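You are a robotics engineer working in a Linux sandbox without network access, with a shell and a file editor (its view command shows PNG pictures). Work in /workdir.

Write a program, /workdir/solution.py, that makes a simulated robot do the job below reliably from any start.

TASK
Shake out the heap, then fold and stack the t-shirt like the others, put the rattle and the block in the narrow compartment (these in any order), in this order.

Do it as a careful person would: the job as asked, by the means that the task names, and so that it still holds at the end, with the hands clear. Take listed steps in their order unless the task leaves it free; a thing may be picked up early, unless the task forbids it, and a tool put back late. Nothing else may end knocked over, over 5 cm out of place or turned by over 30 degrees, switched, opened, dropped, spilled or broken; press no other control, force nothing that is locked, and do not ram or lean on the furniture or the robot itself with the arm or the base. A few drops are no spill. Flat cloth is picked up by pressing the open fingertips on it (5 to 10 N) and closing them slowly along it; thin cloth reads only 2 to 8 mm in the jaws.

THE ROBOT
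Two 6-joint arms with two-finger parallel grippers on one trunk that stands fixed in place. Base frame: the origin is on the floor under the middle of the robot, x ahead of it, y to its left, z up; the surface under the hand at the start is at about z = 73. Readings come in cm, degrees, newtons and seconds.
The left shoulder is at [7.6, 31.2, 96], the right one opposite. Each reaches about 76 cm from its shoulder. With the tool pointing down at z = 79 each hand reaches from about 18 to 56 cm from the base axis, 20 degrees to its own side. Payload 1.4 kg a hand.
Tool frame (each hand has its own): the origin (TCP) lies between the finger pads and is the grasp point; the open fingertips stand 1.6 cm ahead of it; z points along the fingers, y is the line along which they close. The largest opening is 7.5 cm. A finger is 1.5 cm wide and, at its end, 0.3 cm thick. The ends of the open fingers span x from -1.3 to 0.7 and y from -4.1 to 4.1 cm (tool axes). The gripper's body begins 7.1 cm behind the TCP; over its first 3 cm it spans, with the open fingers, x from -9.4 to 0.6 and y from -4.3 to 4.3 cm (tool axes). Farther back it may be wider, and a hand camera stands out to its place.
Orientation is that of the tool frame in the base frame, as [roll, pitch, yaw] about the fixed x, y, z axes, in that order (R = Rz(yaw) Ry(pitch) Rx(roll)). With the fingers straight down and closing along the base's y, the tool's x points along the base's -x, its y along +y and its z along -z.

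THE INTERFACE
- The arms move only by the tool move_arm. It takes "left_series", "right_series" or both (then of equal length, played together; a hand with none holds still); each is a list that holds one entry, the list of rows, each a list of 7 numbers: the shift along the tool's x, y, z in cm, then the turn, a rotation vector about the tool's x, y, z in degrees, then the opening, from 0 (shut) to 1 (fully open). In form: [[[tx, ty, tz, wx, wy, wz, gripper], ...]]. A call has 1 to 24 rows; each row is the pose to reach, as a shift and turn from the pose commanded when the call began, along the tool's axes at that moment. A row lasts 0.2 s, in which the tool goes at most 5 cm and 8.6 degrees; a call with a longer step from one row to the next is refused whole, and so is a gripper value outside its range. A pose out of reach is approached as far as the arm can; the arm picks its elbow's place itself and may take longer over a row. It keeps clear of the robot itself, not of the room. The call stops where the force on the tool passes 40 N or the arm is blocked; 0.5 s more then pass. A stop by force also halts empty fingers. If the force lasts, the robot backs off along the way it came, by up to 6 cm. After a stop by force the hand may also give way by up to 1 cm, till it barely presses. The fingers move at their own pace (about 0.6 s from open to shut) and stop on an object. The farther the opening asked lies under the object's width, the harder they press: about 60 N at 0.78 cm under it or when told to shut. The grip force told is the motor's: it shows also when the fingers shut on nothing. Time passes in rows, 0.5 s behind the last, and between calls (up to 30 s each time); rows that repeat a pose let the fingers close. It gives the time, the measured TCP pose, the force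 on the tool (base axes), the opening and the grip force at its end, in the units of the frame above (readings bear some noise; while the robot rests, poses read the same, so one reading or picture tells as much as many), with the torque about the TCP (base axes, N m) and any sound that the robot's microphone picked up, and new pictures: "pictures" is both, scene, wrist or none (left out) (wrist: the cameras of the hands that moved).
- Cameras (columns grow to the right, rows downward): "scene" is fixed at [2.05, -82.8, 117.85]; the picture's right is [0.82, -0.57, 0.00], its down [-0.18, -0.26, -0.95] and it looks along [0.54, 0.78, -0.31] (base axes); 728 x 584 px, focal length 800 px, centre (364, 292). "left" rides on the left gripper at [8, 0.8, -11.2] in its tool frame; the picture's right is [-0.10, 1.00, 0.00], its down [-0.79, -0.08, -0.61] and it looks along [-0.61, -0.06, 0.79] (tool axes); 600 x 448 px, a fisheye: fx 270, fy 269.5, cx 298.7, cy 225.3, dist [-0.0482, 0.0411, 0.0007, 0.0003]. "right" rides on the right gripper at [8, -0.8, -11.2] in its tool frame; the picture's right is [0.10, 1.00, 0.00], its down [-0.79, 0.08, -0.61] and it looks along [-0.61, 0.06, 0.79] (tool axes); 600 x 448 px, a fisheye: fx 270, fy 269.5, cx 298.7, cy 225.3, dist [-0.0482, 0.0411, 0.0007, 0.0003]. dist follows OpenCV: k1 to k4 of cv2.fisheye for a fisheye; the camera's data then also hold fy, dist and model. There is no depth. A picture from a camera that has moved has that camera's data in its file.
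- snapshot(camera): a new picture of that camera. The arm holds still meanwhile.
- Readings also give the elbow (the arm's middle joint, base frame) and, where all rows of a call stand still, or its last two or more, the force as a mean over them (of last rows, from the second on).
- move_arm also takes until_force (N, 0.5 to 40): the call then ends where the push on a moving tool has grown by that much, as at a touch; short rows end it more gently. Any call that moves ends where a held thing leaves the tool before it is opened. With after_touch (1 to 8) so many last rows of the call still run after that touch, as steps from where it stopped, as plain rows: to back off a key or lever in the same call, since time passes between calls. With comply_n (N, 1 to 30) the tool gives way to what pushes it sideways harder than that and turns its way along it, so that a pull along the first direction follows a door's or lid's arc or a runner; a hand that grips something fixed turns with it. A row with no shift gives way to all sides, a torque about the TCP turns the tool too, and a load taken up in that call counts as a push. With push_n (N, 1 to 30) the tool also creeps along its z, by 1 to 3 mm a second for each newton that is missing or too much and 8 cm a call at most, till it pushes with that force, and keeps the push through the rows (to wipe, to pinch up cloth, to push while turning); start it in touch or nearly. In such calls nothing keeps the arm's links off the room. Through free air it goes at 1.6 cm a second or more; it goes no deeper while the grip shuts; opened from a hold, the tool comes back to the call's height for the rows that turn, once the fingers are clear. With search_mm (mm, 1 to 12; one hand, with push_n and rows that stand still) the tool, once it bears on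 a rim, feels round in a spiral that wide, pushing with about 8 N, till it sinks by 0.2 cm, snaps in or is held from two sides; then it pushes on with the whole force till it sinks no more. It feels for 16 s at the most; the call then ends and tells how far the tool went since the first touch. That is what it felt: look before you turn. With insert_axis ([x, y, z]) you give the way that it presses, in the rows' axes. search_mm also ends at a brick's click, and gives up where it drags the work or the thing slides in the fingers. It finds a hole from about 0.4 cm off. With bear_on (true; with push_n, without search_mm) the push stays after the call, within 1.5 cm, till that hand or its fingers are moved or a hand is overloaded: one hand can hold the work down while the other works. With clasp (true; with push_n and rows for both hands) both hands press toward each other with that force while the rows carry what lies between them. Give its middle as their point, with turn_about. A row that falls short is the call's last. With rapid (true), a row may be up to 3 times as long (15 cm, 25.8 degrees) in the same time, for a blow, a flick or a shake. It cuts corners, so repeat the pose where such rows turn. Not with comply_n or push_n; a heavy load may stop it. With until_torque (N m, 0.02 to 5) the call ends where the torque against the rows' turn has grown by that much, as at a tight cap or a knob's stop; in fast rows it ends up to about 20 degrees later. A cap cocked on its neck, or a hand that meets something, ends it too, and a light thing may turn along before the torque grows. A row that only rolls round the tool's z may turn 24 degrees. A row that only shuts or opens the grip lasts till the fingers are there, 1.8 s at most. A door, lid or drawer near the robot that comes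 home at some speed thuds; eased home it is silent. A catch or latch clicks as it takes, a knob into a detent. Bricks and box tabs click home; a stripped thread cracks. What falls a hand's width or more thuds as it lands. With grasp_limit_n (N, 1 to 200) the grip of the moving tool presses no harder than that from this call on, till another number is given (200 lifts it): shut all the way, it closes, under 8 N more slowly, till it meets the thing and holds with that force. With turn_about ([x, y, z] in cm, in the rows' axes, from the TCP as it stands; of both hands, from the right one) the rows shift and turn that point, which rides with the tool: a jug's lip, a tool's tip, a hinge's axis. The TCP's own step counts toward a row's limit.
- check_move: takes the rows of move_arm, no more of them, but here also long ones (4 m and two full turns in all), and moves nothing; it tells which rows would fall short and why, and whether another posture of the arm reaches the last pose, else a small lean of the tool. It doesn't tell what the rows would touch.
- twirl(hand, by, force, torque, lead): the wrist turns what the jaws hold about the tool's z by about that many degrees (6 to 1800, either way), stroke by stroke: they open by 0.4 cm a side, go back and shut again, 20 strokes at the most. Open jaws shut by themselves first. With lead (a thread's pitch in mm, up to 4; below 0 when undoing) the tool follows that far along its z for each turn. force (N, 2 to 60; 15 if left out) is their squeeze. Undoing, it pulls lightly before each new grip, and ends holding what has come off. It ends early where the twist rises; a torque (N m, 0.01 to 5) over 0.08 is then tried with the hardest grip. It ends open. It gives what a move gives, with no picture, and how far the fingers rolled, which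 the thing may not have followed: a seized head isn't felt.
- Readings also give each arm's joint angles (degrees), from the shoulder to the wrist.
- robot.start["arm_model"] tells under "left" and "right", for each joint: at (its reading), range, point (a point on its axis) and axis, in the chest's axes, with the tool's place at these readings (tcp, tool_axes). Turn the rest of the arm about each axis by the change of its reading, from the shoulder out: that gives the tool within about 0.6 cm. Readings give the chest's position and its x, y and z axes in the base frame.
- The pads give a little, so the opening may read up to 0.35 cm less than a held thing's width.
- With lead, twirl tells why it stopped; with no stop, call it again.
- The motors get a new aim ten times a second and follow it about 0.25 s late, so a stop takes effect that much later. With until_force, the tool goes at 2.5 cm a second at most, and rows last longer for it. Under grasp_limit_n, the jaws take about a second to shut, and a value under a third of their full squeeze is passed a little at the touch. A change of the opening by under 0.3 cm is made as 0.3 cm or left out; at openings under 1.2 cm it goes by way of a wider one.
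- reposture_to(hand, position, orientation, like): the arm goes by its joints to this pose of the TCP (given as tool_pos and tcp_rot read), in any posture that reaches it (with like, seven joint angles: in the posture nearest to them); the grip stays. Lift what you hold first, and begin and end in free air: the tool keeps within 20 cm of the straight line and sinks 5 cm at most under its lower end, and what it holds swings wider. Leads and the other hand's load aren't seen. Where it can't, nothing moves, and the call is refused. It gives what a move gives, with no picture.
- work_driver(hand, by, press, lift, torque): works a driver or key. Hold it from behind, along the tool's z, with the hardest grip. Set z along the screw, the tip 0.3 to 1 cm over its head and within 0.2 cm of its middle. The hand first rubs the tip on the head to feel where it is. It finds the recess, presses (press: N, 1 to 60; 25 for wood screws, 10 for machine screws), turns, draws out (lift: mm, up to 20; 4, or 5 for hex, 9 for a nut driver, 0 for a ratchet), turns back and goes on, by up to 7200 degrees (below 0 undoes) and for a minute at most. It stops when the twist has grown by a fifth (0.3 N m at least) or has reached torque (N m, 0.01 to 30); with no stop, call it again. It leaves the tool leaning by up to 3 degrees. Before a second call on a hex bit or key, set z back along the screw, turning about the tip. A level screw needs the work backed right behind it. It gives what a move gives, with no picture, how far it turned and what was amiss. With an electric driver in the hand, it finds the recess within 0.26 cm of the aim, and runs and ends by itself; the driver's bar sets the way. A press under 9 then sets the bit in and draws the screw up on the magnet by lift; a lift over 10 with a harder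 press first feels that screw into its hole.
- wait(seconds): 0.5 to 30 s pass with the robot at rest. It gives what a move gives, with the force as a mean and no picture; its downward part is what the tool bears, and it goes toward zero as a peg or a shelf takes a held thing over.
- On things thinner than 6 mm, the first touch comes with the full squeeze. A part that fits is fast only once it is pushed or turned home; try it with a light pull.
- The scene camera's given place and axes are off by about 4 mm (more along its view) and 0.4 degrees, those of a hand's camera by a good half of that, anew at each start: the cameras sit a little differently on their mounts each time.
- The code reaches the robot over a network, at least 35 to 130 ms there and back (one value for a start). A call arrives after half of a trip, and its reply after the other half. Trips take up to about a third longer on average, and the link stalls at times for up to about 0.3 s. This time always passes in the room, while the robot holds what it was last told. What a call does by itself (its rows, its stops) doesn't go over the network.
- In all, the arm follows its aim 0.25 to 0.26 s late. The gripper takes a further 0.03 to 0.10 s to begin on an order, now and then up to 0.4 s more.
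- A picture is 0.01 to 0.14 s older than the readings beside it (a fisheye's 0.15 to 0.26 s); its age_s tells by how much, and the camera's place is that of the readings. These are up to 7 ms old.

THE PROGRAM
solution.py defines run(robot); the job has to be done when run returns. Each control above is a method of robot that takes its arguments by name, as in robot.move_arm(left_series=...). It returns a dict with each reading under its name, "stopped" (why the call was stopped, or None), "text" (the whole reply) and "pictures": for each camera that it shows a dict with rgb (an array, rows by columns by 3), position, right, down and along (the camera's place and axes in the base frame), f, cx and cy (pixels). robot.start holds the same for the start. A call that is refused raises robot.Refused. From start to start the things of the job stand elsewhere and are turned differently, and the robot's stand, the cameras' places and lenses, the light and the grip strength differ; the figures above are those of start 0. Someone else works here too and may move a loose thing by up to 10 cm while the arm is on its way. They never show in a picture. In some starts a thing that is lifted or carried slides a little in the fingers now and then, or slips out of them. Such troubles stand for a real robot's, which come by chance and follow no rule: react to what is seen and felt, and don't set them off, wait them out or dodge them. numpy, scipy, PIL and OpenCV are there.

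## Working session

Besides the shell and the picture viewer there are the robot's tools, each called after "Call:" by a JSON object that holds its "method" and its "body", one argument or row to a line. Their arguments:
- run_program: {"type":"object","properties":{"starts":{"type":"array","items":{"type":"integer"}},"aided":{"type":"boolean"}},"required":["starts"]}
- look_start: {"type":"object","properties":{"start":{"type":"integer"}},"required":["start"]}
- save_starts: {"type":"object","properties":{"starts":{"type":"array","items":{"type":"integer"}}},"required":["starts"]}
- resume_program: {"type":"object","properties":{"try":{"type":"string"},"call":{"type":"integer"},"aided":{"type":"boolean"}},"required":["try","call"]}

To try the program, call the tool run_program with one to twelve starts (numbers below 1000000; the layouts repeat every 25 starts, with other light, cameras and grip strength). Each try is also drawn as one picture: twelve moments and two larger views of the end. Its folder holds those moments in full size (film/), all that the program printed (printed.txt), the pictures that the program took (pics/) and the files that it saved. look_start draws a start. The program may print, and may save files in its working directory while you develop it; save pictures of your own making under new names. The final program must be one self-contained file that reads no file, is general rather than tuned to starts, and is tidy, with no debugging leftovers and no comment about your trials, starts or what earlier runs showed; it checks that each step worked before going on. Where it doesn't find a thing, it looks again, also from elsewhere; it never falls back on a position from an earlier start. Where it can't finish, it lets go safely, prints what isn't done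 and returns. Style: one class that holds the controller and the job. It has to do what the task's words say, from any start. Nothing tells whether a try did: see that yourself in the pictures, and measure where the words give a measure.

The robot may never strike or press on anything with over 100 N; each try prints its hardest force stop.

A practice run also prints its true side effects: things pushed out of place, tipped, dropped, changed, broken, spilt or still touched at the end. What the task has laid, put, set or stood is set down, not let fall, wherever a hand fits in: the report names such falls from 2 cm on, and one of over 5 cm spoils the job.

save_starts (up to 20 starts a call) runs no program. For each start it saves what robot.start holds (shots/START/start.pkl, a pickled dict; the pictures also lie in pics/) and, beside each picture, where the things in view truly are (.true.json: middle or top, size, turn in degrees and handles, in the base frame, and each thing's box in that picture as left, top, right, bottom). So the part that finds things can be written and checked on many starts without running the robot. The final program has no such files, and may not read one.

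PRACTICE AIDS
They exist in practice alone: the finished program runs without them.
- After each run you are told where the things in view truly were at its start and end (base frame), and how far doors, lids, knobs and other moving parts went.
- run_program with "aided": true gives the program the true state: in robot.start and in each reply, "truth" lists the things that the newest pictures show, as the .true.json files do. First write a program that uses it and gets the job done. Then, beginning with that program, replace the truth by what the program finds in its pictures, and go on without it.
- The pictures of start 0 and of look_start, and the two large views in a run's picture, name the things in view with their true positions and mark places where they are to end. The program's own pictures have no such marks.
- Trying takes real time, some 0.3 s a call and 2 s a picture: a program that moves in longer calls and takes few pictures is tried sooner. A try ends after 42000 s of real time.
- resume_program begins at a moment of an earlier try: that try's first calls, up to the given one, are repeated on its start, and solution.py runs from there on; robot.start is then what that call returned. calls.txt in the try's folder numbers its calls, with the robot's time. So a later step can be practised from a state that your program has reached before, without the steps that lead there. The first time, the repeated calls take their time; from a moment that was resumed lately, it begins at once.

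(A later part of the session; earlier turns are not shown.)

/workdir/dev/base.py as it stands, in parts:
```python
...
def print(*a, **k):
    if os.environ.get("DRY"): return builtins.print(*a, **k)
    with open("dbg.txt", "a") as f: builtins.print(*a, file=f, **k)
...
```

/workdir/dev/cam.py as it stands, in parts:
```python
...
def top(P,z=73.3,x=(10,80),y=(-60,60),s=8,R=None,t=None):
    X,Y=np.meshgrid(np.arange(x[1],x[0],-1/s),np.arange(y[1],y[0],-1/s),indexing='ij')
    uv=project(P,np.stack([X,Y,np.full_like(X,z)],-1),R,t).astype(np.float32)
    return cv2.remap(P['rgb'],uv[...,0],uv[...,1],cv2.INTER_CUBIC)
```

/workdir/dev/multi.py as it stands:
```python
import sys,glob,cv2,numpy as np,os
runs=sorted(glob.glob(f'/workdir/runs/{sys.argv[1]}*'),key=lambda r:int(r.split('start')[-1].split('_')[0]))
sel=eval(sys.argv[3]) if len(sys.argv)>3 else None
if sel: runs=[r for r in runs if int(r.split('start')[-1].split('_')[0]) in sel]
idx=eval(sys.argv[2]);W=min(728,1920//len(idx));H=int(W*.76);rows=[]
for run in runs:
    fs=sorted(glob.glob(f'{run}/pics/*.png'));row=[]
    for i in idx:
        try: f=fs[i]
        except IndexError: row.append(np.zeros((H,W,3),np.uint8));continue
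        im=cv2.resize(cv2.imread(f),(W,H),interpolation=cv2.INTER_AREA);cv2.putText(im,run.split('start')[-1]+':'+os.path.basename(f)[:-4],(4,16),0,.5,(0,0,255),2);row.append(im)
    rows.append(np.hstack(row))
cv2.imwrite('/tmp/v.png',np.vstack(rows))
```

View /tmp/v.png

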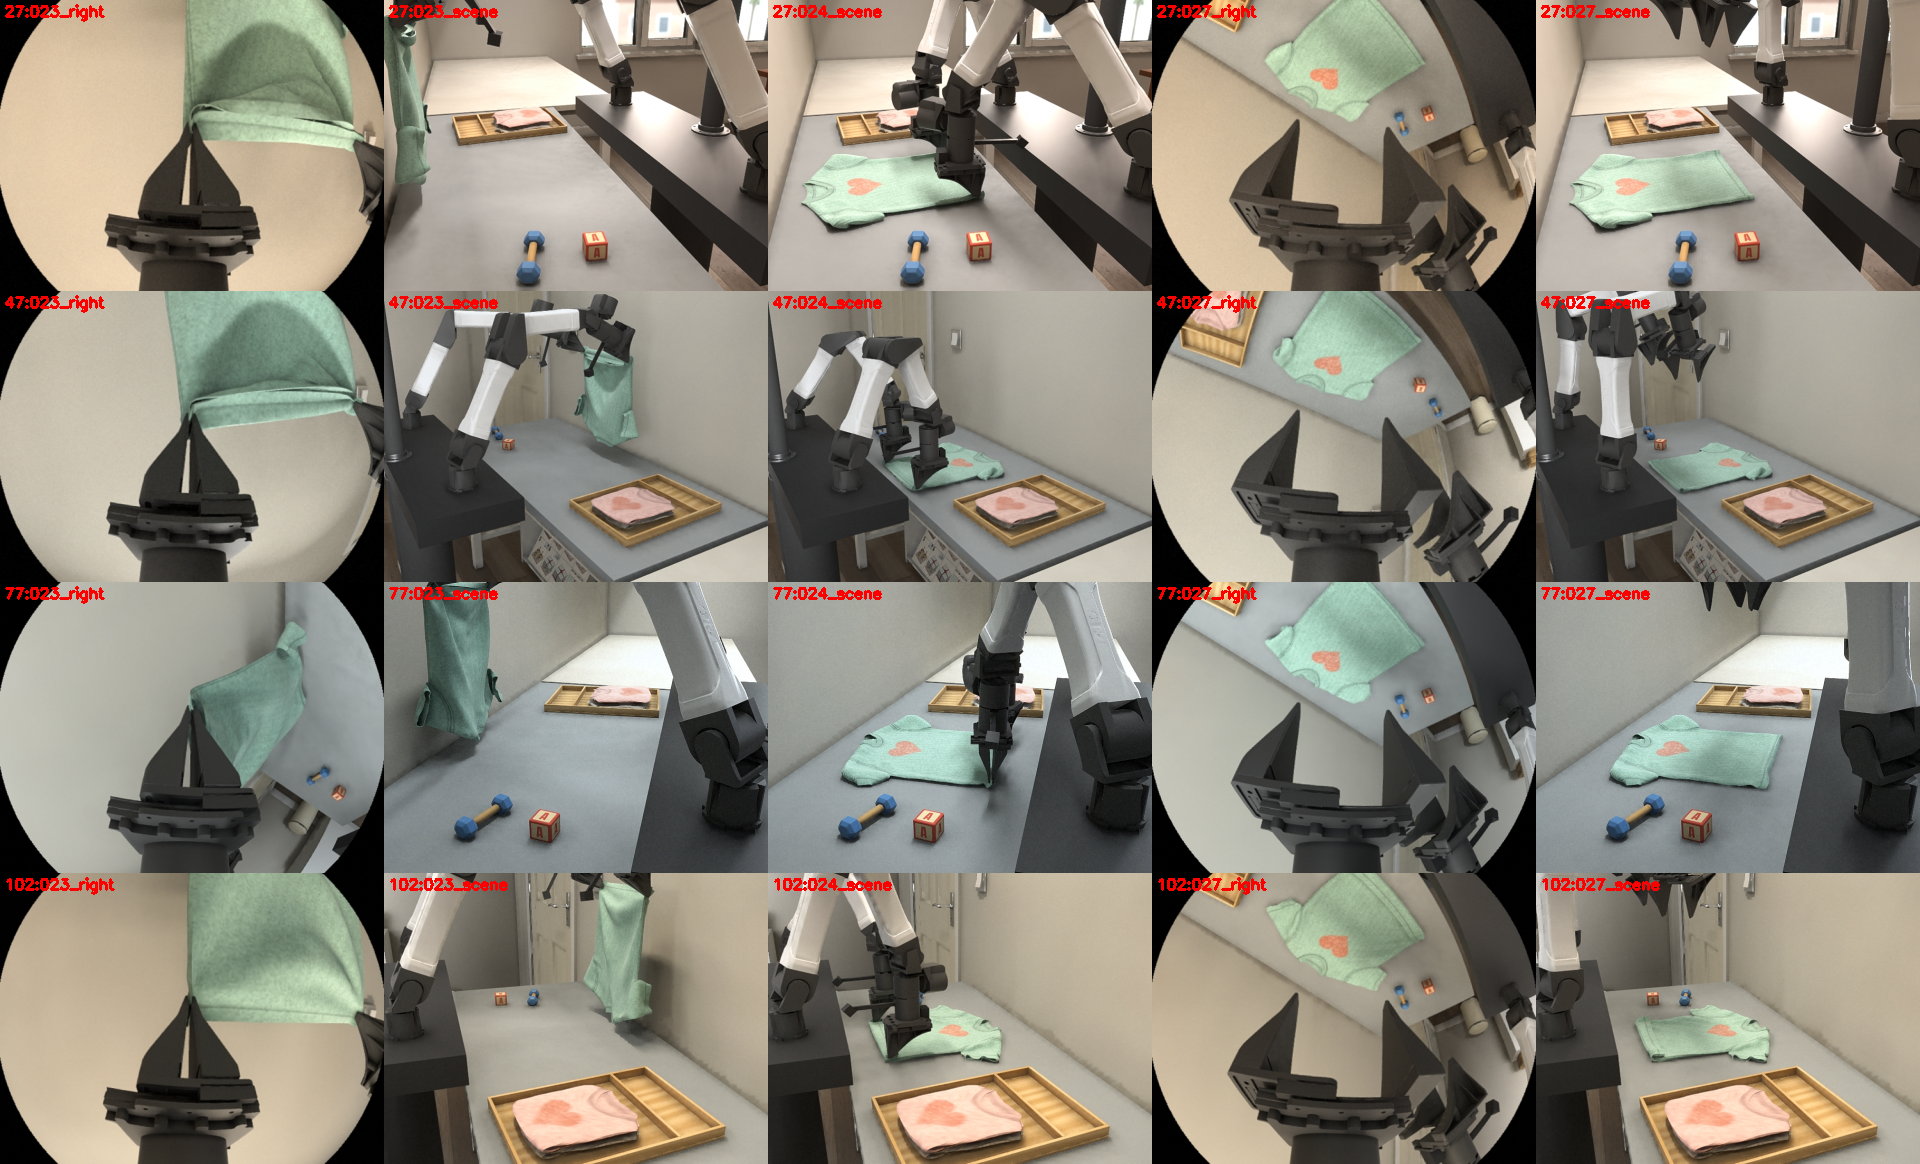

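```bash
cd /workdir && python dev/multi.py 008 "[3,4,5,6,7]" "[27,47,2,102]"
```

```text
(no output)
```

View /tmp/v.png

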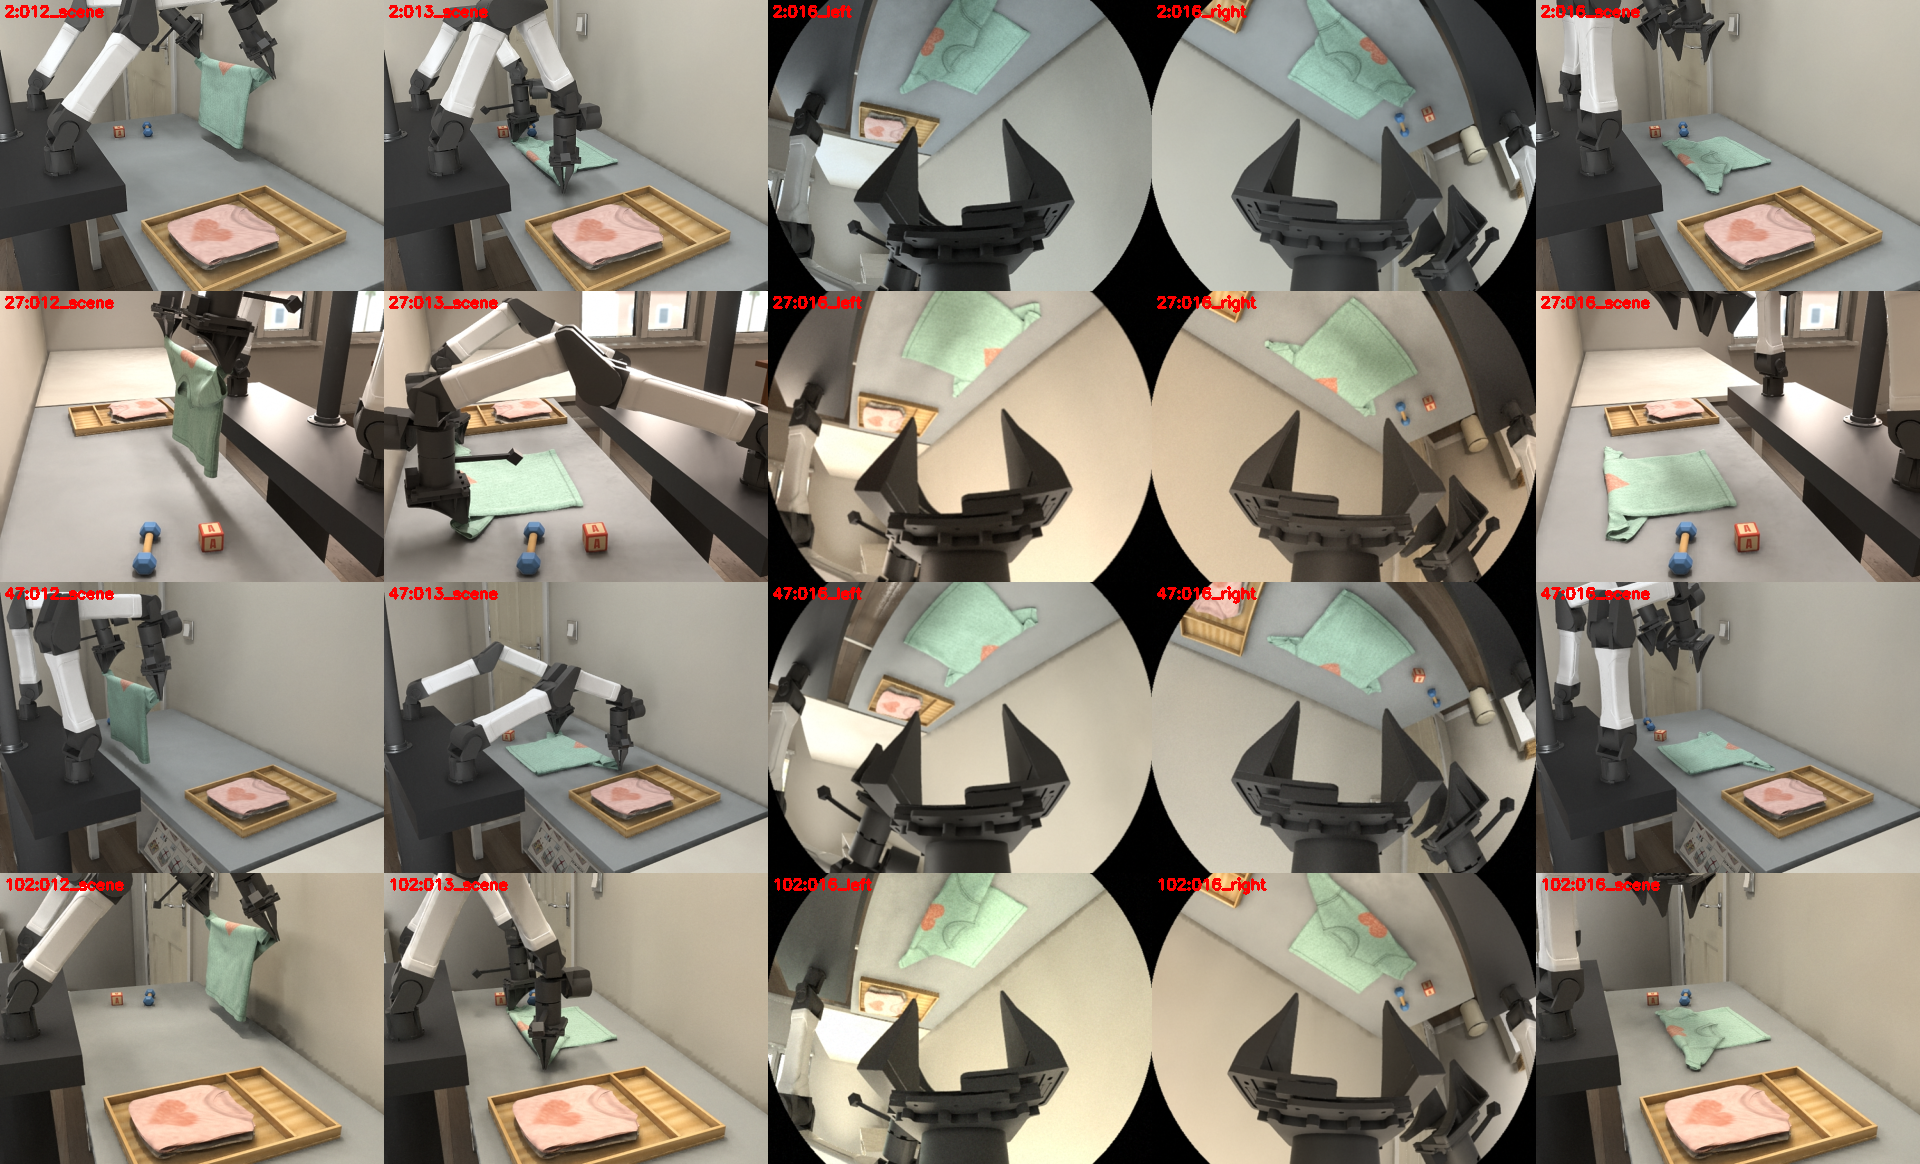

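```bash
cd /workdir && cat > /tmp/a.py <<'E'
import sys,pickle,cv2,numpy as np
sys.path.insert(0,'/workdir/dev')
from cam import *
ims=[]
for s in (27,102,77):
    L=pickle.load(open(f'/workdir/runs/008_start{s}/log.pkl','rb'))
    r=L[-1]['r']; t=[t for t in r['truth'] if 'green' in t['name']][0]; print(s,t)
    row=[]
    for h in ('left','right'):
        im=top(r['pictures'][h],x=(20,72),y=(-36,18),s=12).copy()
        for c in t['own_corners']+[t['neck']]:
            cv2.circle(im,(int((18-c[1])*12),int((72-c[0])*12)),4,(255,0,0),-1)
        row.append(im)
    ims.append(np.vstack(row))
cv2.imwrite('/tmp/v.png',np.hstack(ims)[...,::-1])
E
python /tmp/a.py | cut -c1-700; grep -n -B3 -A3 "stop [^N]" runs/008_start27/dbg.txt | cut -c1-200;  grep -n -B3 -A3 "stop [^N]" runs/008_start77/dbg.txt | cut -c1-200
```

```text
27 {'name': 'green baby t-shirt', 'centre': [44.7, -9.4, 73.4], 'corners': [[24.3, 5.1, 73.6], [24.6, -23.0, 73.2], [56.7, -27.5, 75.0], [56.5, 8.6, 74.5]], 'top_z': 75.6, 'own_corners': [[24.3, 5.1, 73.6], [24.9, -23.2, 74.1], [55.3, -24.8, 73.1], [54.6, 6.5, 73.1]], 'lies_open': 0.93, 'neck': [62.3, -9.7, 73.2]}
102 {'name': 'green baby t-shirt', 'centre': [40.6, -9.1, 73.4], 'corners': [[25.0, 5.1, 74.3], [24.6, -22.7, 73.5], [50.4, -30.7, 73.7], [49.8, 12.6, 73.6]], 'top_z': 75.9, 'own_corners': [[28.1, 3.8, 75.0], [27.5, -22.5, 74.0], [50.4, -30.7, 73.7], [49.8, 12.6, 73.6]], 'lies_open': 0.88, 'neck': [57.6, -9.5, 73.2]}
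77 {'name': 'green baby t-shirt', 'centre': [44.2, -9.4, 73.5], 'corners': [[24.3, 5.1, 73.2], [24.8, -23.8, 73.8], [55.5, -28.1, 75.0], [55.9, 8.7, 74.6]], 'top_z': 76.3, 'own_corners': [[24.3, 5.1, 73.2], [24.8, -23.8, 73.8], [55.2, -25.4, 73.1], [53.0, 8.3, 73.1]], 'lies_open': 0.91, 'neck': [59.3, -10.0, 73.2]}
50-    left [31.5  9.3 81.2] err [ 0.09 -0.08  0.26] [-0.4 -0.1 -0.6] F [0.9, -1.1, -0.4] w 3.33 0.1 [34.3, 21.9, 0.0, 118.6, 29.3, 88.8, 33.5]
51-    right [ 31.4 -18.5  81.3] err [0.22 0.22 0.35] [ 0.2 -0.4  0.5] F [1.1, 0.4, 1.0] w 3.37 0.1 [20.8, 13.3, 0.0, 130.0, 26.4, 89.3, 20.7]
52-   !! stops so far 1, the hardest at 40 N
53:16 down wall 360.5 clock 32.2 stop stopped in row 4 (left hand): the force on the tool passed its limit at 40 N (the readings are from after the stop); the commanded pose is now the measured one
54-    left [31.4  9.1 74.8] err [0. 0. 0.] [-0.4  0.  -0.7] F [0.3, 0.3, 1.5] w 3.33 0.1 [34.6, 31.9, 0.0, 122.0, 15.9, 88.8, 33.6]
55-    right [ 31.2 -18.5  74.9] err [0. 0. 0.] [ 0.2 -0.1  0.6] F [0.3, -0.4, 0.5] w 3.37 0.1 [20.8, 24.9, 0.0, 134.1, 10.9, 89.2, 20.8]
56-   !! stops so far 1, the hardest at 40 N
50-    left [31.4  8.3 81. ] err [-0.08 -0.15  0.11] [-0.4 -0.1  0.1] F [1.8, -1.4, 0.1] w 3.43 0.1 [44.9, 23.0, 0.0, 117.2, 29.4, 90.6, -32.6]
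51-    right [ 30.2 -18.1  81.1] err [-0.02  0.24  0.13] [ 0.2 -0.3 -0.2] F [-1.4, -2.1, 0.1] w 3.38 0.0 [32.8, 10.8, 0.0, 134.4, 24.5, 91.1, -39.5]
52-   !! stops so far 1, the hardest at 40 N
53:16 down wall 314.7 clock 28.5 stop stopped in row 4 (right hand): the force on the tool passed its limit at 40 N (the readings are from after the stop); the commanded pose is now the measured one
54-    left [31.5  8.2 74.8] err [0. 0. 0.] [-0.4 -0.   0.1] F [0.0, 0.0, 1.7] w 3.43 0.0 [44.8, 32.8, 0.0, 120.2, 16.6, 90.5, -32.7]
55-    right [ 30.2 -18.2  74.9] err [0. 0. 0.] [ 0.3 -0.2 -0.1] F [1.0, -0.8, 3.6] w 3.38 0.0 [32.7, 22.8, 0.0, 138.4, 8.5, 91.1, -39.8]
56-   !! stops so far 1, the hardest at 40 N
```

View /tmp/v.png

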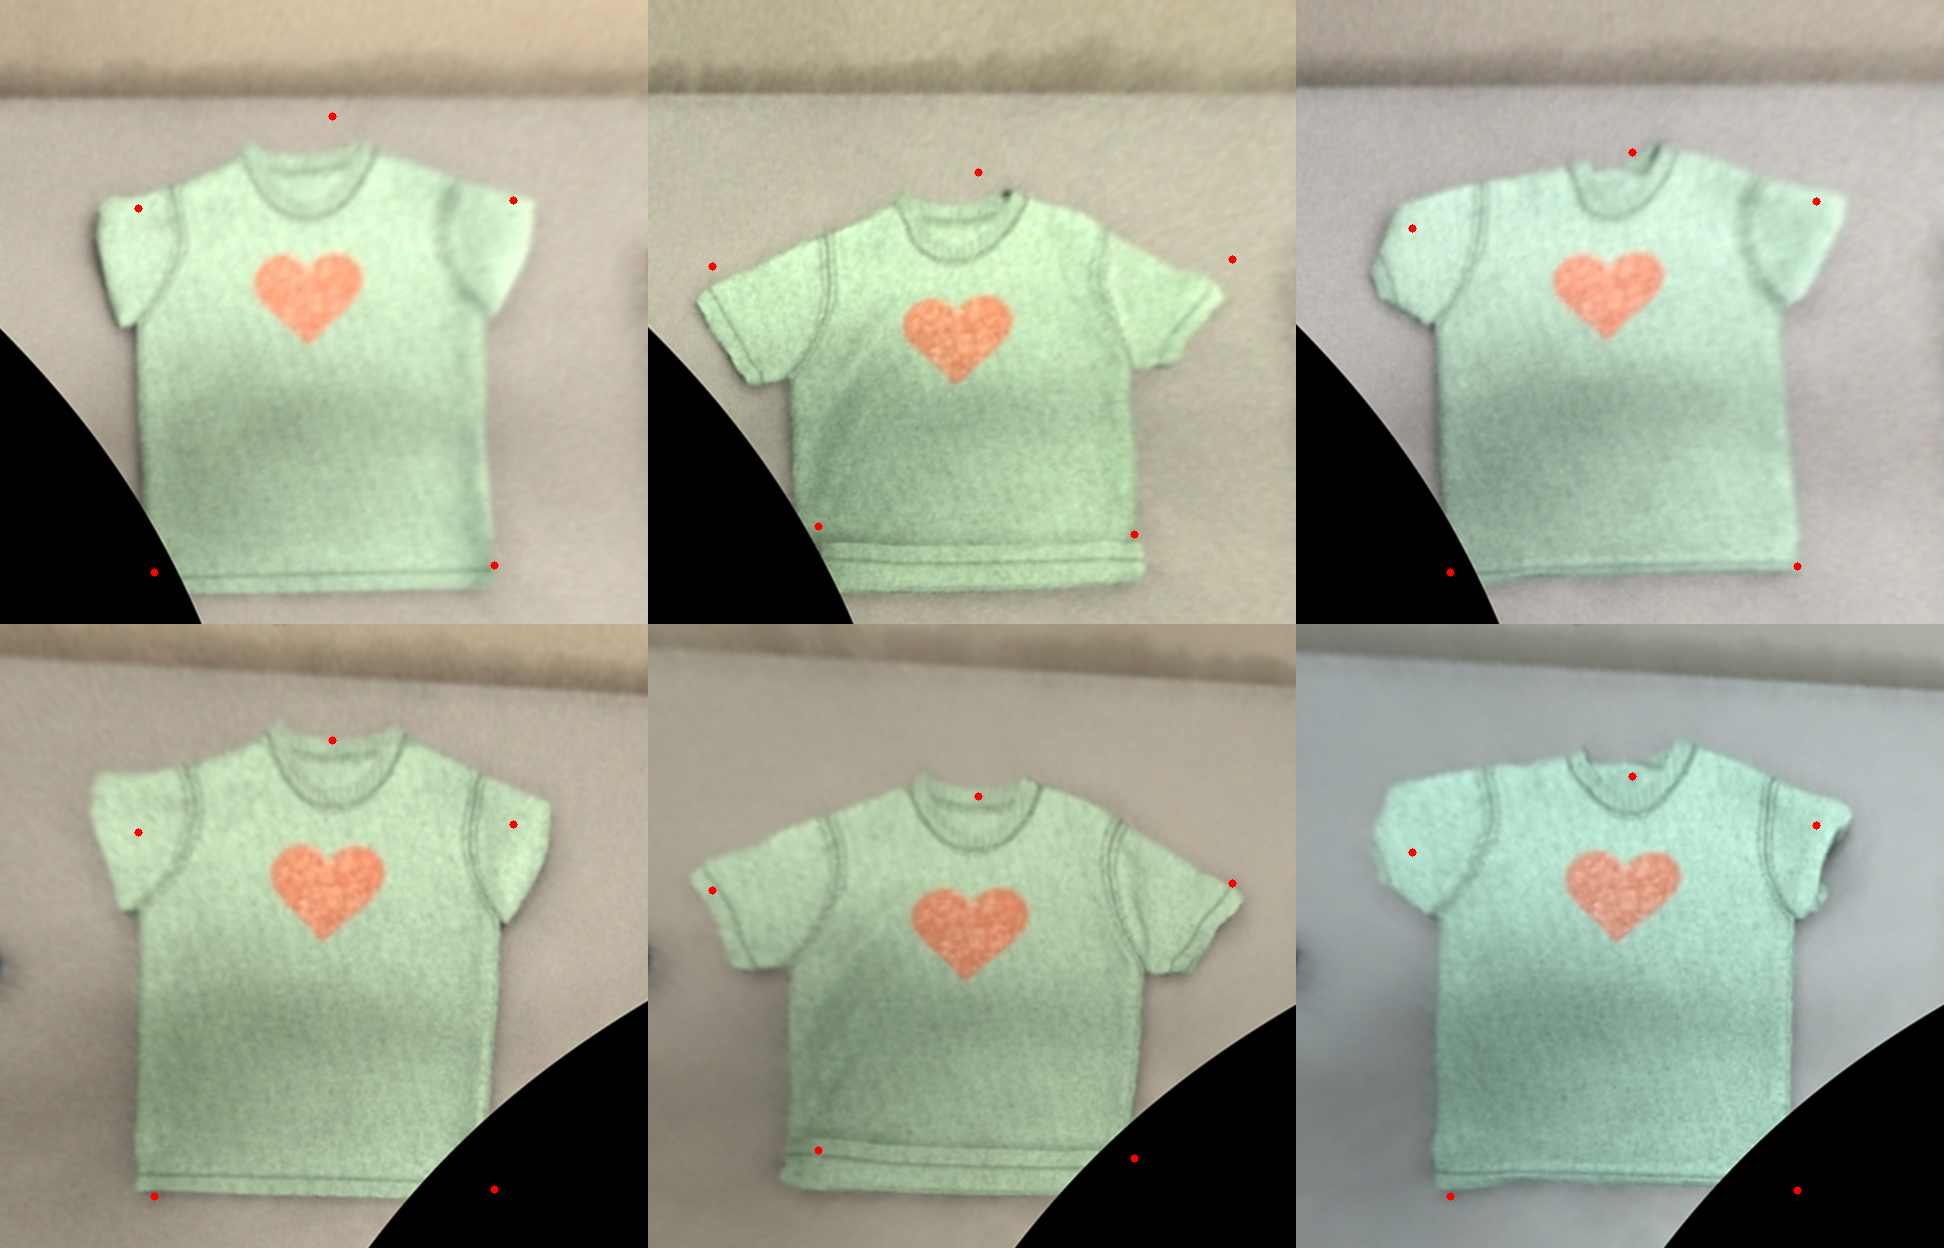

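```bash
cd /workdir && cat > dev/lay.py <<'E'
import sys,pickle,cv2,json,numpy as np
sys.path.insert(0,'/workdir/dev')
from cam import *
def truth(s):
    T={}
    for c in ('scene','left','right'):
        for t in json.load(open(f'/workdir/shots/{s}/pics/000_{c}.true.json'))['things']: T[t['name']]=t
    return T
if __name__=='__main__':
    ims=[];S=2.6;x=(-20,100);y=(-85,65)
    for s in range(25):
        st=pickle.load(open(f'/workdir/shots/{s}/start.pkl','rb'));T=truth(s)
        a=top(st['pictures']['right'],x=x,y=y,s=S);b=top(st['pictures']['left'],x=x,y=y,s=S)
        im=a.copy();k=int((y[1]-22)*S);im[:,:k]=b[:,:k]
        px=lambda p:(int((y[1]-p[1])*S),int((x[1]-p[0])*S))
        for sy in (30,-30): cv2.circle(im,px((6,sy)),int(62*S),(255,255,0),1);cv2.circle(im,px((6,sy)),3,(255,255,0),-1)
        cv2.putText(im,str(s),(4,20),0,.7,(255,0,0),2);ims.append(im)
        g=[t for n,t in T.items() if 'green' in n][0];c=np.array(g['centre']);v=np.array(g['neck'])-c
        if s==0: print(T)
        print(s,'heap',c[:2],'a %.0f'%(np.degrees(np.arctan2(v[1],v[0]))+23),[(n[:14],t.get('centre',t.get('middle',t.get('top')))[:2],t.get('turn')) for n,t in T.items() if 'green' not in n and 'compart' not in n and 'shirt' not in n])
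    cv2.imwrite('/tmp/v.png',np.vstack([np.hstack(ims[i:i+5]) for i in range(0,25,5)])[...,::-1])
E
python dev/lay.py | cut -c1-1500
```

```text
{'green baby t-shirt': {'name': 'green baby t-shirt', 'centre': [44.4, 3.1, 75.3], 'corners': [[33.9, -3.5, 74.4], [49.0, -7.3, 75.3], [54.8, 1.3, 73.3], [41.5, 14.9, 73.5]], 'top_z': 79.0, 'own_corners': [[35.4, 2.1, 73.2], [41.7, -4.5, 74.5], [49.0, -6.2, 74.1], [41.9, 13.6, 73.1]], 'lies_open': 0.24, 'neck': [54.7, -1.3, 74.5], 'box': [318, 171, 435, 274]}, 'rattle': {'name': 'rattle', 'centre': [42.5, 17.4, 74.6], 'size': [11.4, 3.8, 3.3], 'yaw': -37.0, 'tilt': 0, 'foot_top_z': [73.0, 76.3], 'box': [423, 209, 471, 255]}, 'narrow compartment': {'name': 'narrow compartment', 'top': [62.3, -28.6, 73.6], 'size': [23.4, 7.7], 'yaw': -84.0}, 'block': {'name': 'block', 'centre': [57.9, 27.3, 74.9], 'size': [3.8, 3.8, 3.8], 'yaw': 166.0, 'tilt': 0, 'foot_top_z': [73.0, 76.8], 'box': [443, 275, 465, 301]}, 'folded baby t-shirt': {'name': 'folded baby t-shirt', 'centre': [45.2, -29.9, 74.6], 'size': [18.0, 19.9, 2.0], 'yaw': -86.0, 'tilt': 0, 'foot_top_z': [73.3, 75.8], 'box': [153, 162, 246, 251]}, 'wooden gift tray': {'name': 'wooden gift tray', 'centre': [49.5, -29.9, 74.3], 'size': [25.0, 34.5, 2.6], 'yaw': -84.0, 'tilt': 0, 'foot_top_z': [73.0, 75.6], 'box': [123, 140, 270, 301]}}
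0 heap [44.4  3.1] a -0 [('rattle', [42.5, 17.4], None), ('block', [57.9, 27.3], None), ('wooden gift tr', [49.5, -29.9], None)]
1 heap [53.4 -0.4] a 15 [('rattle', [51.9, 24.1], None), ('block', [43.0, 34.8], None), ('wooden gift tr', [55.4, -34.1], None)]
2 heap [ 39.7 -12.9] a -12 [('rattle', [43.2, 22.1], None), ('block', [32.3, 22.9], None), ('wooden gift tr', [37.5, -53.3], None)]
3 heap [ 30.7 -10.5] a -6 [('rattle', [40.9, 24.5], None), ('block', [29.3, 21.2], None), ('wooden gift tr', [42.2, -44.8], None), ('light switch r', [68.6, 32.0], None)]
4 heap [ 35.3 -29.7] a -24 [('rattle', [70.5, -25.7], None), ('block', [71.0, 4.5], None), ('wooden gift tr', [18.1, -55.6], None)]
5 heap [ 48.  -10.4] a 9 [('rattle', [55.7, 19.2], None), ('block', [40.2, 23.2], None)]
6 heap [ 41.  -31.5] a -45 [('rattle', [58.0, 2.8], None), ('block', [43.2, -11.3], None), ('wooden gift tr', [16.5, -51.3], None)]
7 heap [41.3 -3.2] a -0 [('rattle', [31.7, 32.6], None), ('block', [43.2, 16.3], None), ('wooden gift tr', [48.9, -35.0], None)]
8 heap [ 33.4 -42.1] a -19 [('rattle', [57.6, -0.3], None), ('block', [55.5, -15.6], None), ('wooden gift tr', [15.8, -60.2], None)]
9 heap [49.6 -5.7] a -54 [('rattle', [67.6, 14.9], None), ('block', [51.2, 21.8], None), ('wooden gift tr', [21.5, -37.5], None)]
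10 heap [ 42.3 -37.8] a -42 [('rattle', [62.8, -11.0], None), ('block', [44.6, -7.8], None), ('wooden gift tr', [21.9, -63.3], None)]
11 heap [39.4 13.1] a 20 [('rattle', [31.0, 39.5], None), ('block', [54.8, 29.7], None), ('wooden gift tr', [45.5, -27.2], None)]
12 heap [47.9 -0.1] a 7 [('rattle', [51.4, 37.2], None), ('block', [38.1, 42.5], None), ('wooden gift tr', [53.1, -33.7], None)]
13 heap [ 39.8 -33.7] a -24 [('rattle', [62.1, -0.6], None), ('block', [46.8, -15.6], None), ('wooden gift tr', [26.2, -51.0], None)]
14 heap [35.7 -5. ] a 14 [('rattle', [34.6, 18.8], None), ('block', [28.6, 33.3], None), ('wooden gift tr', [45.1, -44.0], None), ('light switch r', [68.6, 42.0], None)]
15 heap [ 34.4 -34.5] a -17 [('rattle', [63.1, -6.3], None), ('block', [51.4, 4.5], None), ('wooden gift tr', [9.4, -66.7], None)]
16 heap [ 44.7 -28.9] a 12 [('rattle', [40.7, -4.9], None), ('block', [51.2, 15.9], None)]
17 heap [48.4  0.1] a -7 [('rattle', [36.8, 30.0], None), ('block', [41.2, 45.6], None), ('wooden gift tr', [53.6, -38.2], None)]
18 heap [47.2 10. ] a -13 [('rattle', [49.8, 37.0], None), ('block', [31.7, 39.4], None), ('wooden gift tr', [58.2, -20.5], None)]
19 heap [ 36.6 -39.6] a -42 [('rattle', [66.1, -15.3], None), ('block', [41.0, -12.0], None), ('wooden gift tr', [10.2, -67.8], None)]
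20 heap [ 42.9 -33.2] a -42 [('rattle', [58.5, -16.2], None), ('block', [53.3, 7.6], None), ('wooden gift tr', [17.5, -56.9], None)]
21 heap [ 34.6 -14.1] a -13 [('rattle', [48.5, 19.7], None), ('block', [58.2, 29.9], None), ('wooden gift tr', [37.5, -53.3], None)]
22 heap [47.1 -4.9] a -7 [('rattle', [40.8, 39.3], None), ('block', [38.9, 22.0], None)]
23 heap [47.5 10.5] a 24 [('rattle', [48.3, 32.0], None), ('block', [33.2, 46.7], None), ('wooden gift tr', [52.8, -29.8], None)]
24 heap [36.6 13.3] a -2 [('rattle', [57.3, 55.4], None), ('block', [26.6, 52.6], None), ('wooden gift tr', [41.0, -21.3], None)]
```

View /tmp/v.png

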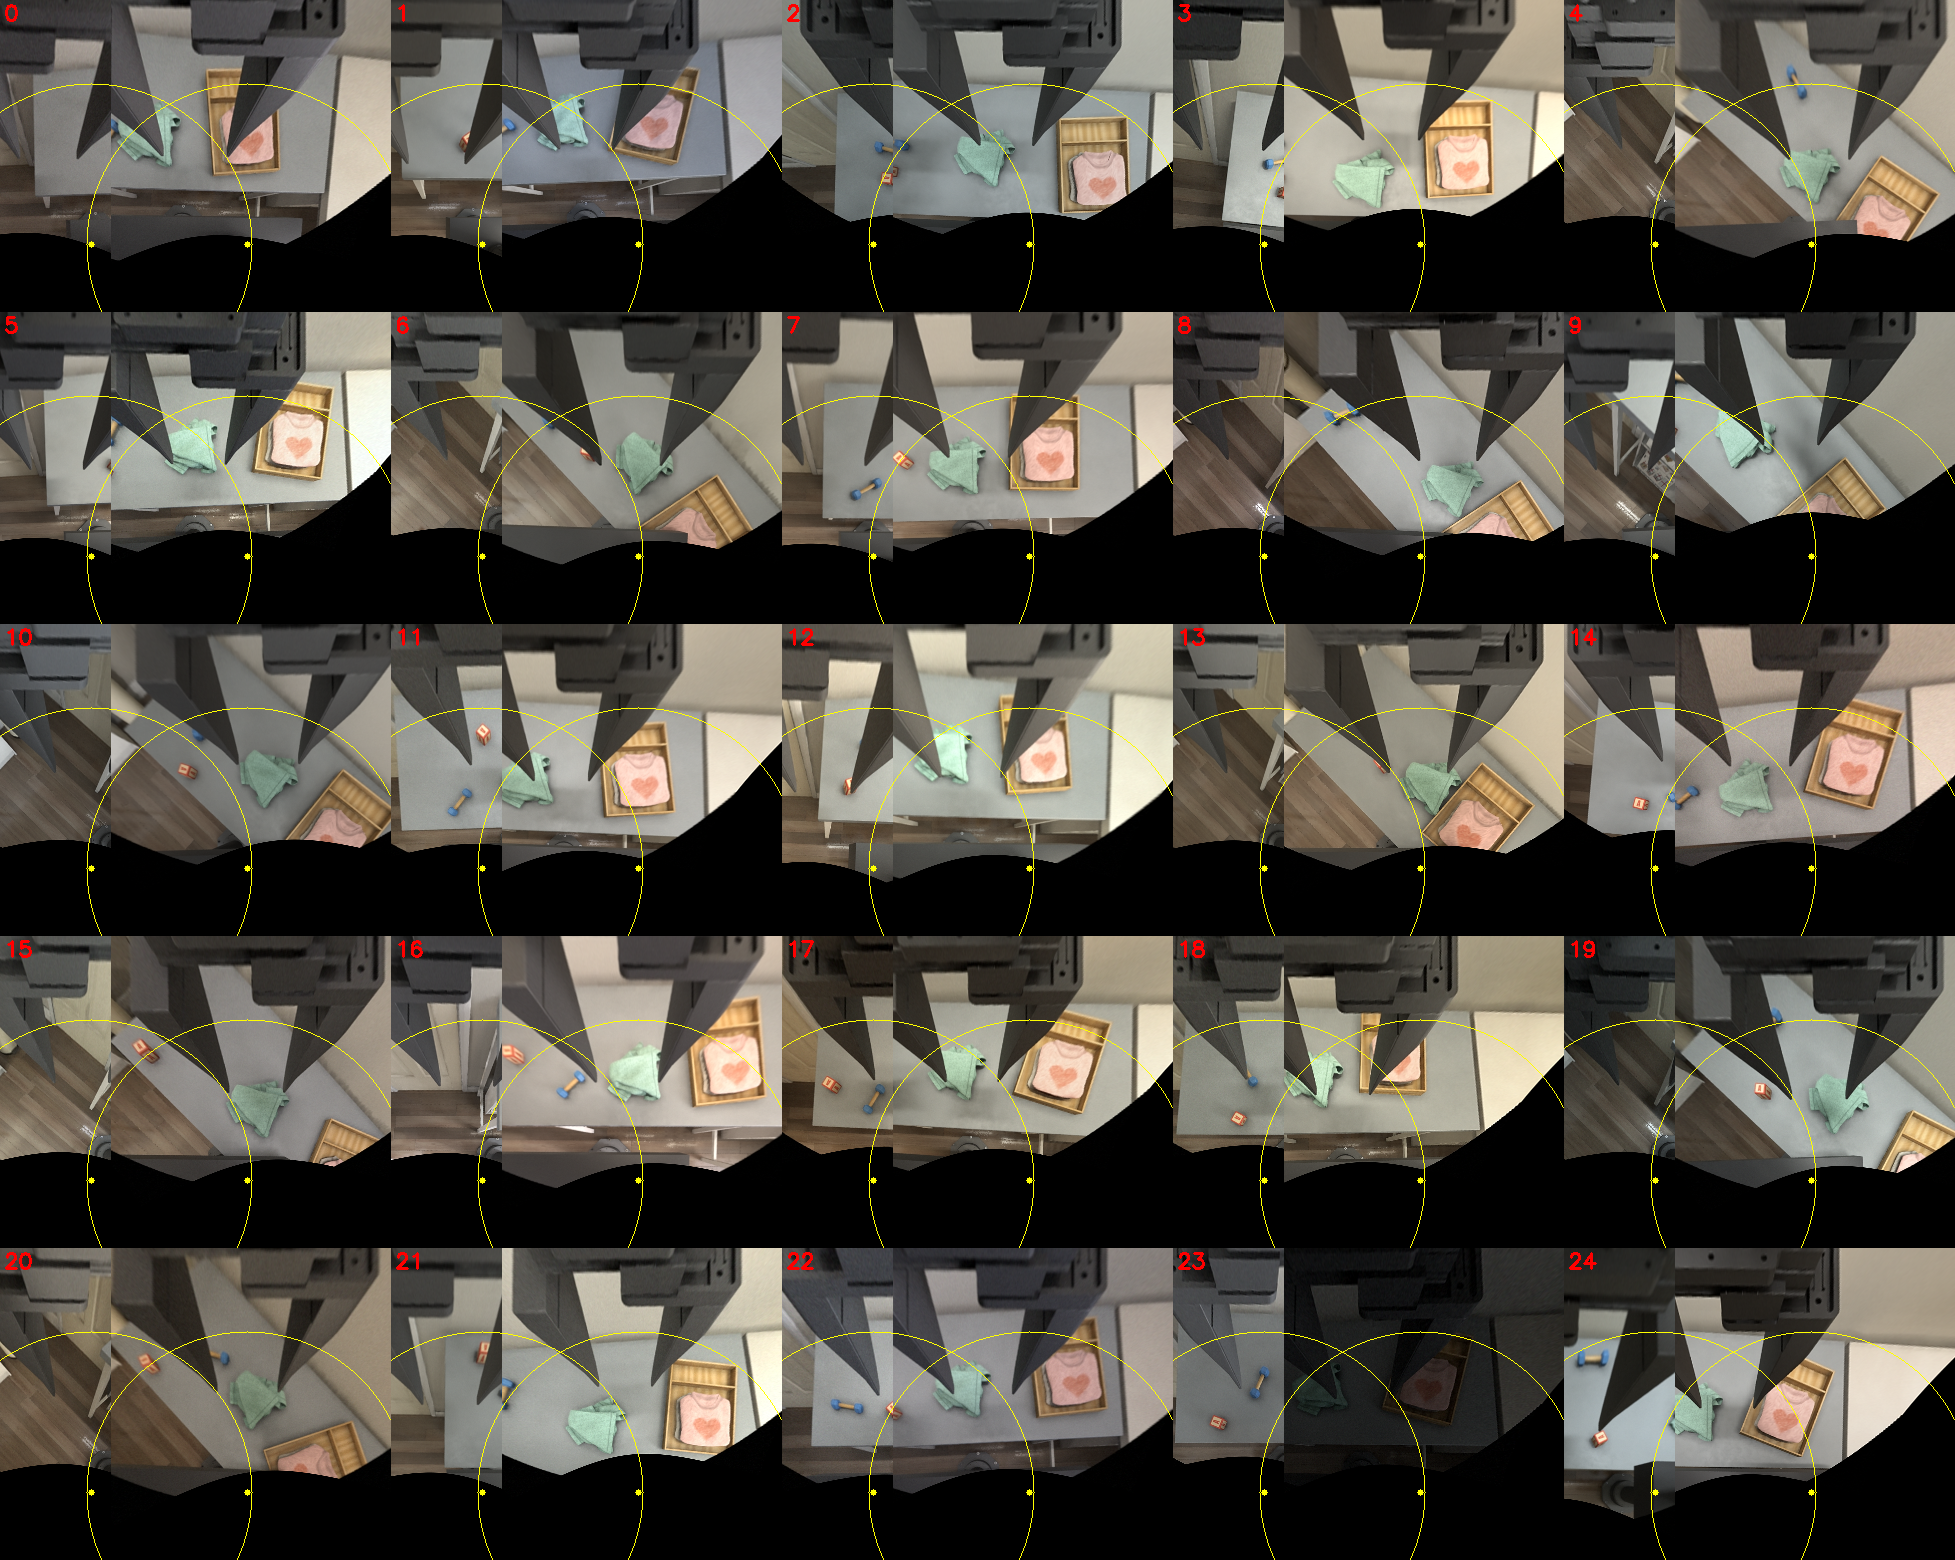

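```bash
cd /workdir && cat > /tmp/a.py <<'E'
import sys,pickle,cv2,numpy as np
rows=[]
for s in (27,47,102,77,2,52,127,22):
    L=pickle.load(open(f'/workdir/runs/008_start{s}/log.pkl','rb'))
    E=[e for e in L if e['tag'] in('down','shut') and e['r'].get('pictures')]
    row=[]
    for h in ('left','right'):
        for e in E:
            r=e['r'];im=cv2.resize(r['pictures'][h]['rgb'][110:290,190:410],None,fx=1.1,fy=1.1,interpolation=cv2.INTER_CUBIC)
            cv2.putText(im,f"{s}{h[0]} F{r[h+'_force'][2]} w{r[h+'_grip_width']}",(2,14),0,.5,(255,0,0),1);row.append(im)
        print(s,h,[(e['r'][h+'_tool_pos'][2],round(e['cmd'][h][0][2],2),e['r'][h+'_force'][2],e['r'][h+'_grip_width']) for e in E])
    rows.append(np.hstack(row))
cv2.imwrite('/tmp/v.png',np.hstack([np.vstack(rows[:4]),np.vstack(rows[4:])])[...,::-1])
E
python /tmp/a.py | sed 's/np.float64//g'
```

```text
27 left [(74.8, (74.8), 1.5, 3.33), (74.79, (74.8), 1.8, 0.2)]
27 right [(74.87, (74.87), 0.5, 3.37), (74.87, (74.87), 0.8, 0.2)]
47 left [(74.67, (73.93), 8.9, 3.43), (74.68, (73.93), 5.5, 0.24)]
47 right [(74.69, (73.93), 9.2, 3.35), (74.67, (73.93), 4.0, 0.24)]
102 left [(74.72, (73.93), 7.7, 3.35), (74.74, (73.93), 2.7, 0.23)]
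102 right [(74.8, (73.92), 4.8, 3.33), (74.9, (73.92), 2.5, 0.23)]
77 left [(74.77, (74.77), 1.7, 3.43), (74.77, (74.77), 1.2, 0.36)]
77 right [(74.87, (74.87), 3.6, 3.38), (74.92, (74.87), 1.2, 0.23)]
2 left [(74.91, (73.94), 4.9, 3.34), (74.72, (73.94), 1.0, 0.0)]
2 right [(75.06, (73.95), 5.4, 3.34), (74.92, (73.95), 4.0, 0.19)]
52 left [(74.85, (73.9), 6.1, 3.4), (74.77, (73.9), 0.9, 0.0)]
52 right [(75.07, (73.93), 3.0, 3.42), (74.97, (73.93), 0.2, 0.2)]
127 left [(74.63, (73.92), 9.2, 3.42), (74.69, (73.92), 3.9, 0.3)]
127 right [(74.86, (73.93), 10.4, 3.34), (74.8, (73.93), 10.7, 0.0)]
22 left [(74.92, (73.91), 4.1, 3.33), (74.61, (73.91), 1.0, 0.0)]
22 right [(75.36, (73.86), 2.3, 3.43), (74.82, (73.86), 1.3, 0.0)]
```

View /tmp/v.png

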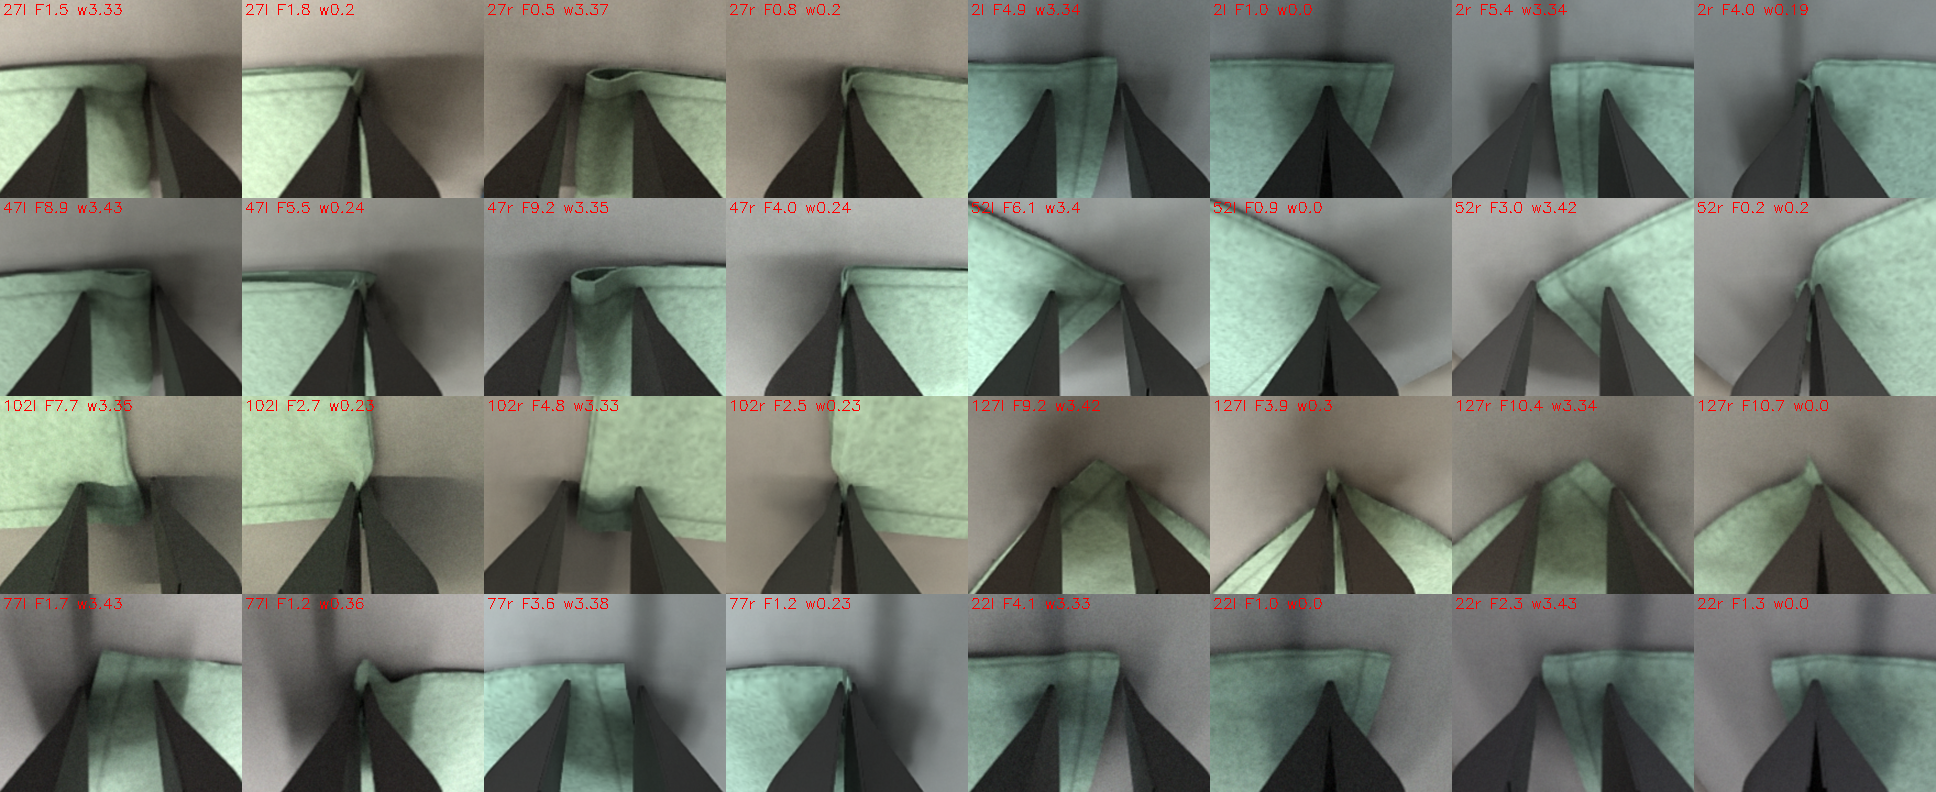

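```bash
cd /workdir && cat > /tmp/a.py <<'E'
import sys,pickle,cv2,numpy as np
sys.path.insert(0,'/workdir/dev')
from lay import *
ims=[]
for s in (9,6,4,20):
    st=pickle.load(open(f'/workdir/shots/{s}/start.pkl','rb'))
    ims.append(np.vstack([cv2.resize(st['pictures']['scene']['rgb'],(490,393)),cv2.resize(st['pictures']['right']['rgb'],(490,366))]))
    print(s,st['pictures']['scene']['position'],st['right_tool_pos'],st['chest position'])
    print([(n,t.get('centre',t.get('top')),t.get('yaw')) for n,t in truth(s).items() if 'fold' in n or 'tray' in n])
cv2.imwrite('/tmp/v.png',np.hstack(ims)[...,::-1])
E
python /tmp/a.py
```

```text
9 [139.78  68.43 131.24] [36.7, -23.07, 96.22] [0.01, -0.02, 96.0]
[('folded baby t-shirt', [18.7, -34.1, 74.6], -140.0), ('wooden gift tray', [21.5, -37.5, 74.3], -138.0)]
6 [107.27  37.84 118.09] [26.85, -28.96, 99.87] [0.01, 0.0, 95.99]
[('folded baby t-shirt', [13.9, -47.7, 74.6], -145.0), ('wooden gift tray', [16.5, -51.3, 74.3], -144.0)]
4 [119.95  34.56 118.14] [24.92, -35.58, 99.17] [-0.0, -0.01, 96.0]
[('folded baby t-shirt', [15.0, -52.7, 74.6], -128.0), ('wooden gift tray', [18.1, -55.6, 74.3], -127.0)]
20 [141.61  47.57 131.45] [29.69, -31.81, 101.64] [0.01, -0.0, 96.0]
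[('folded baby t-shirt', [15.8, -52.5, 74.6], -160.0), ('wooden gift tray', [17.5, -56.9, 74.3], -159.0)]
```

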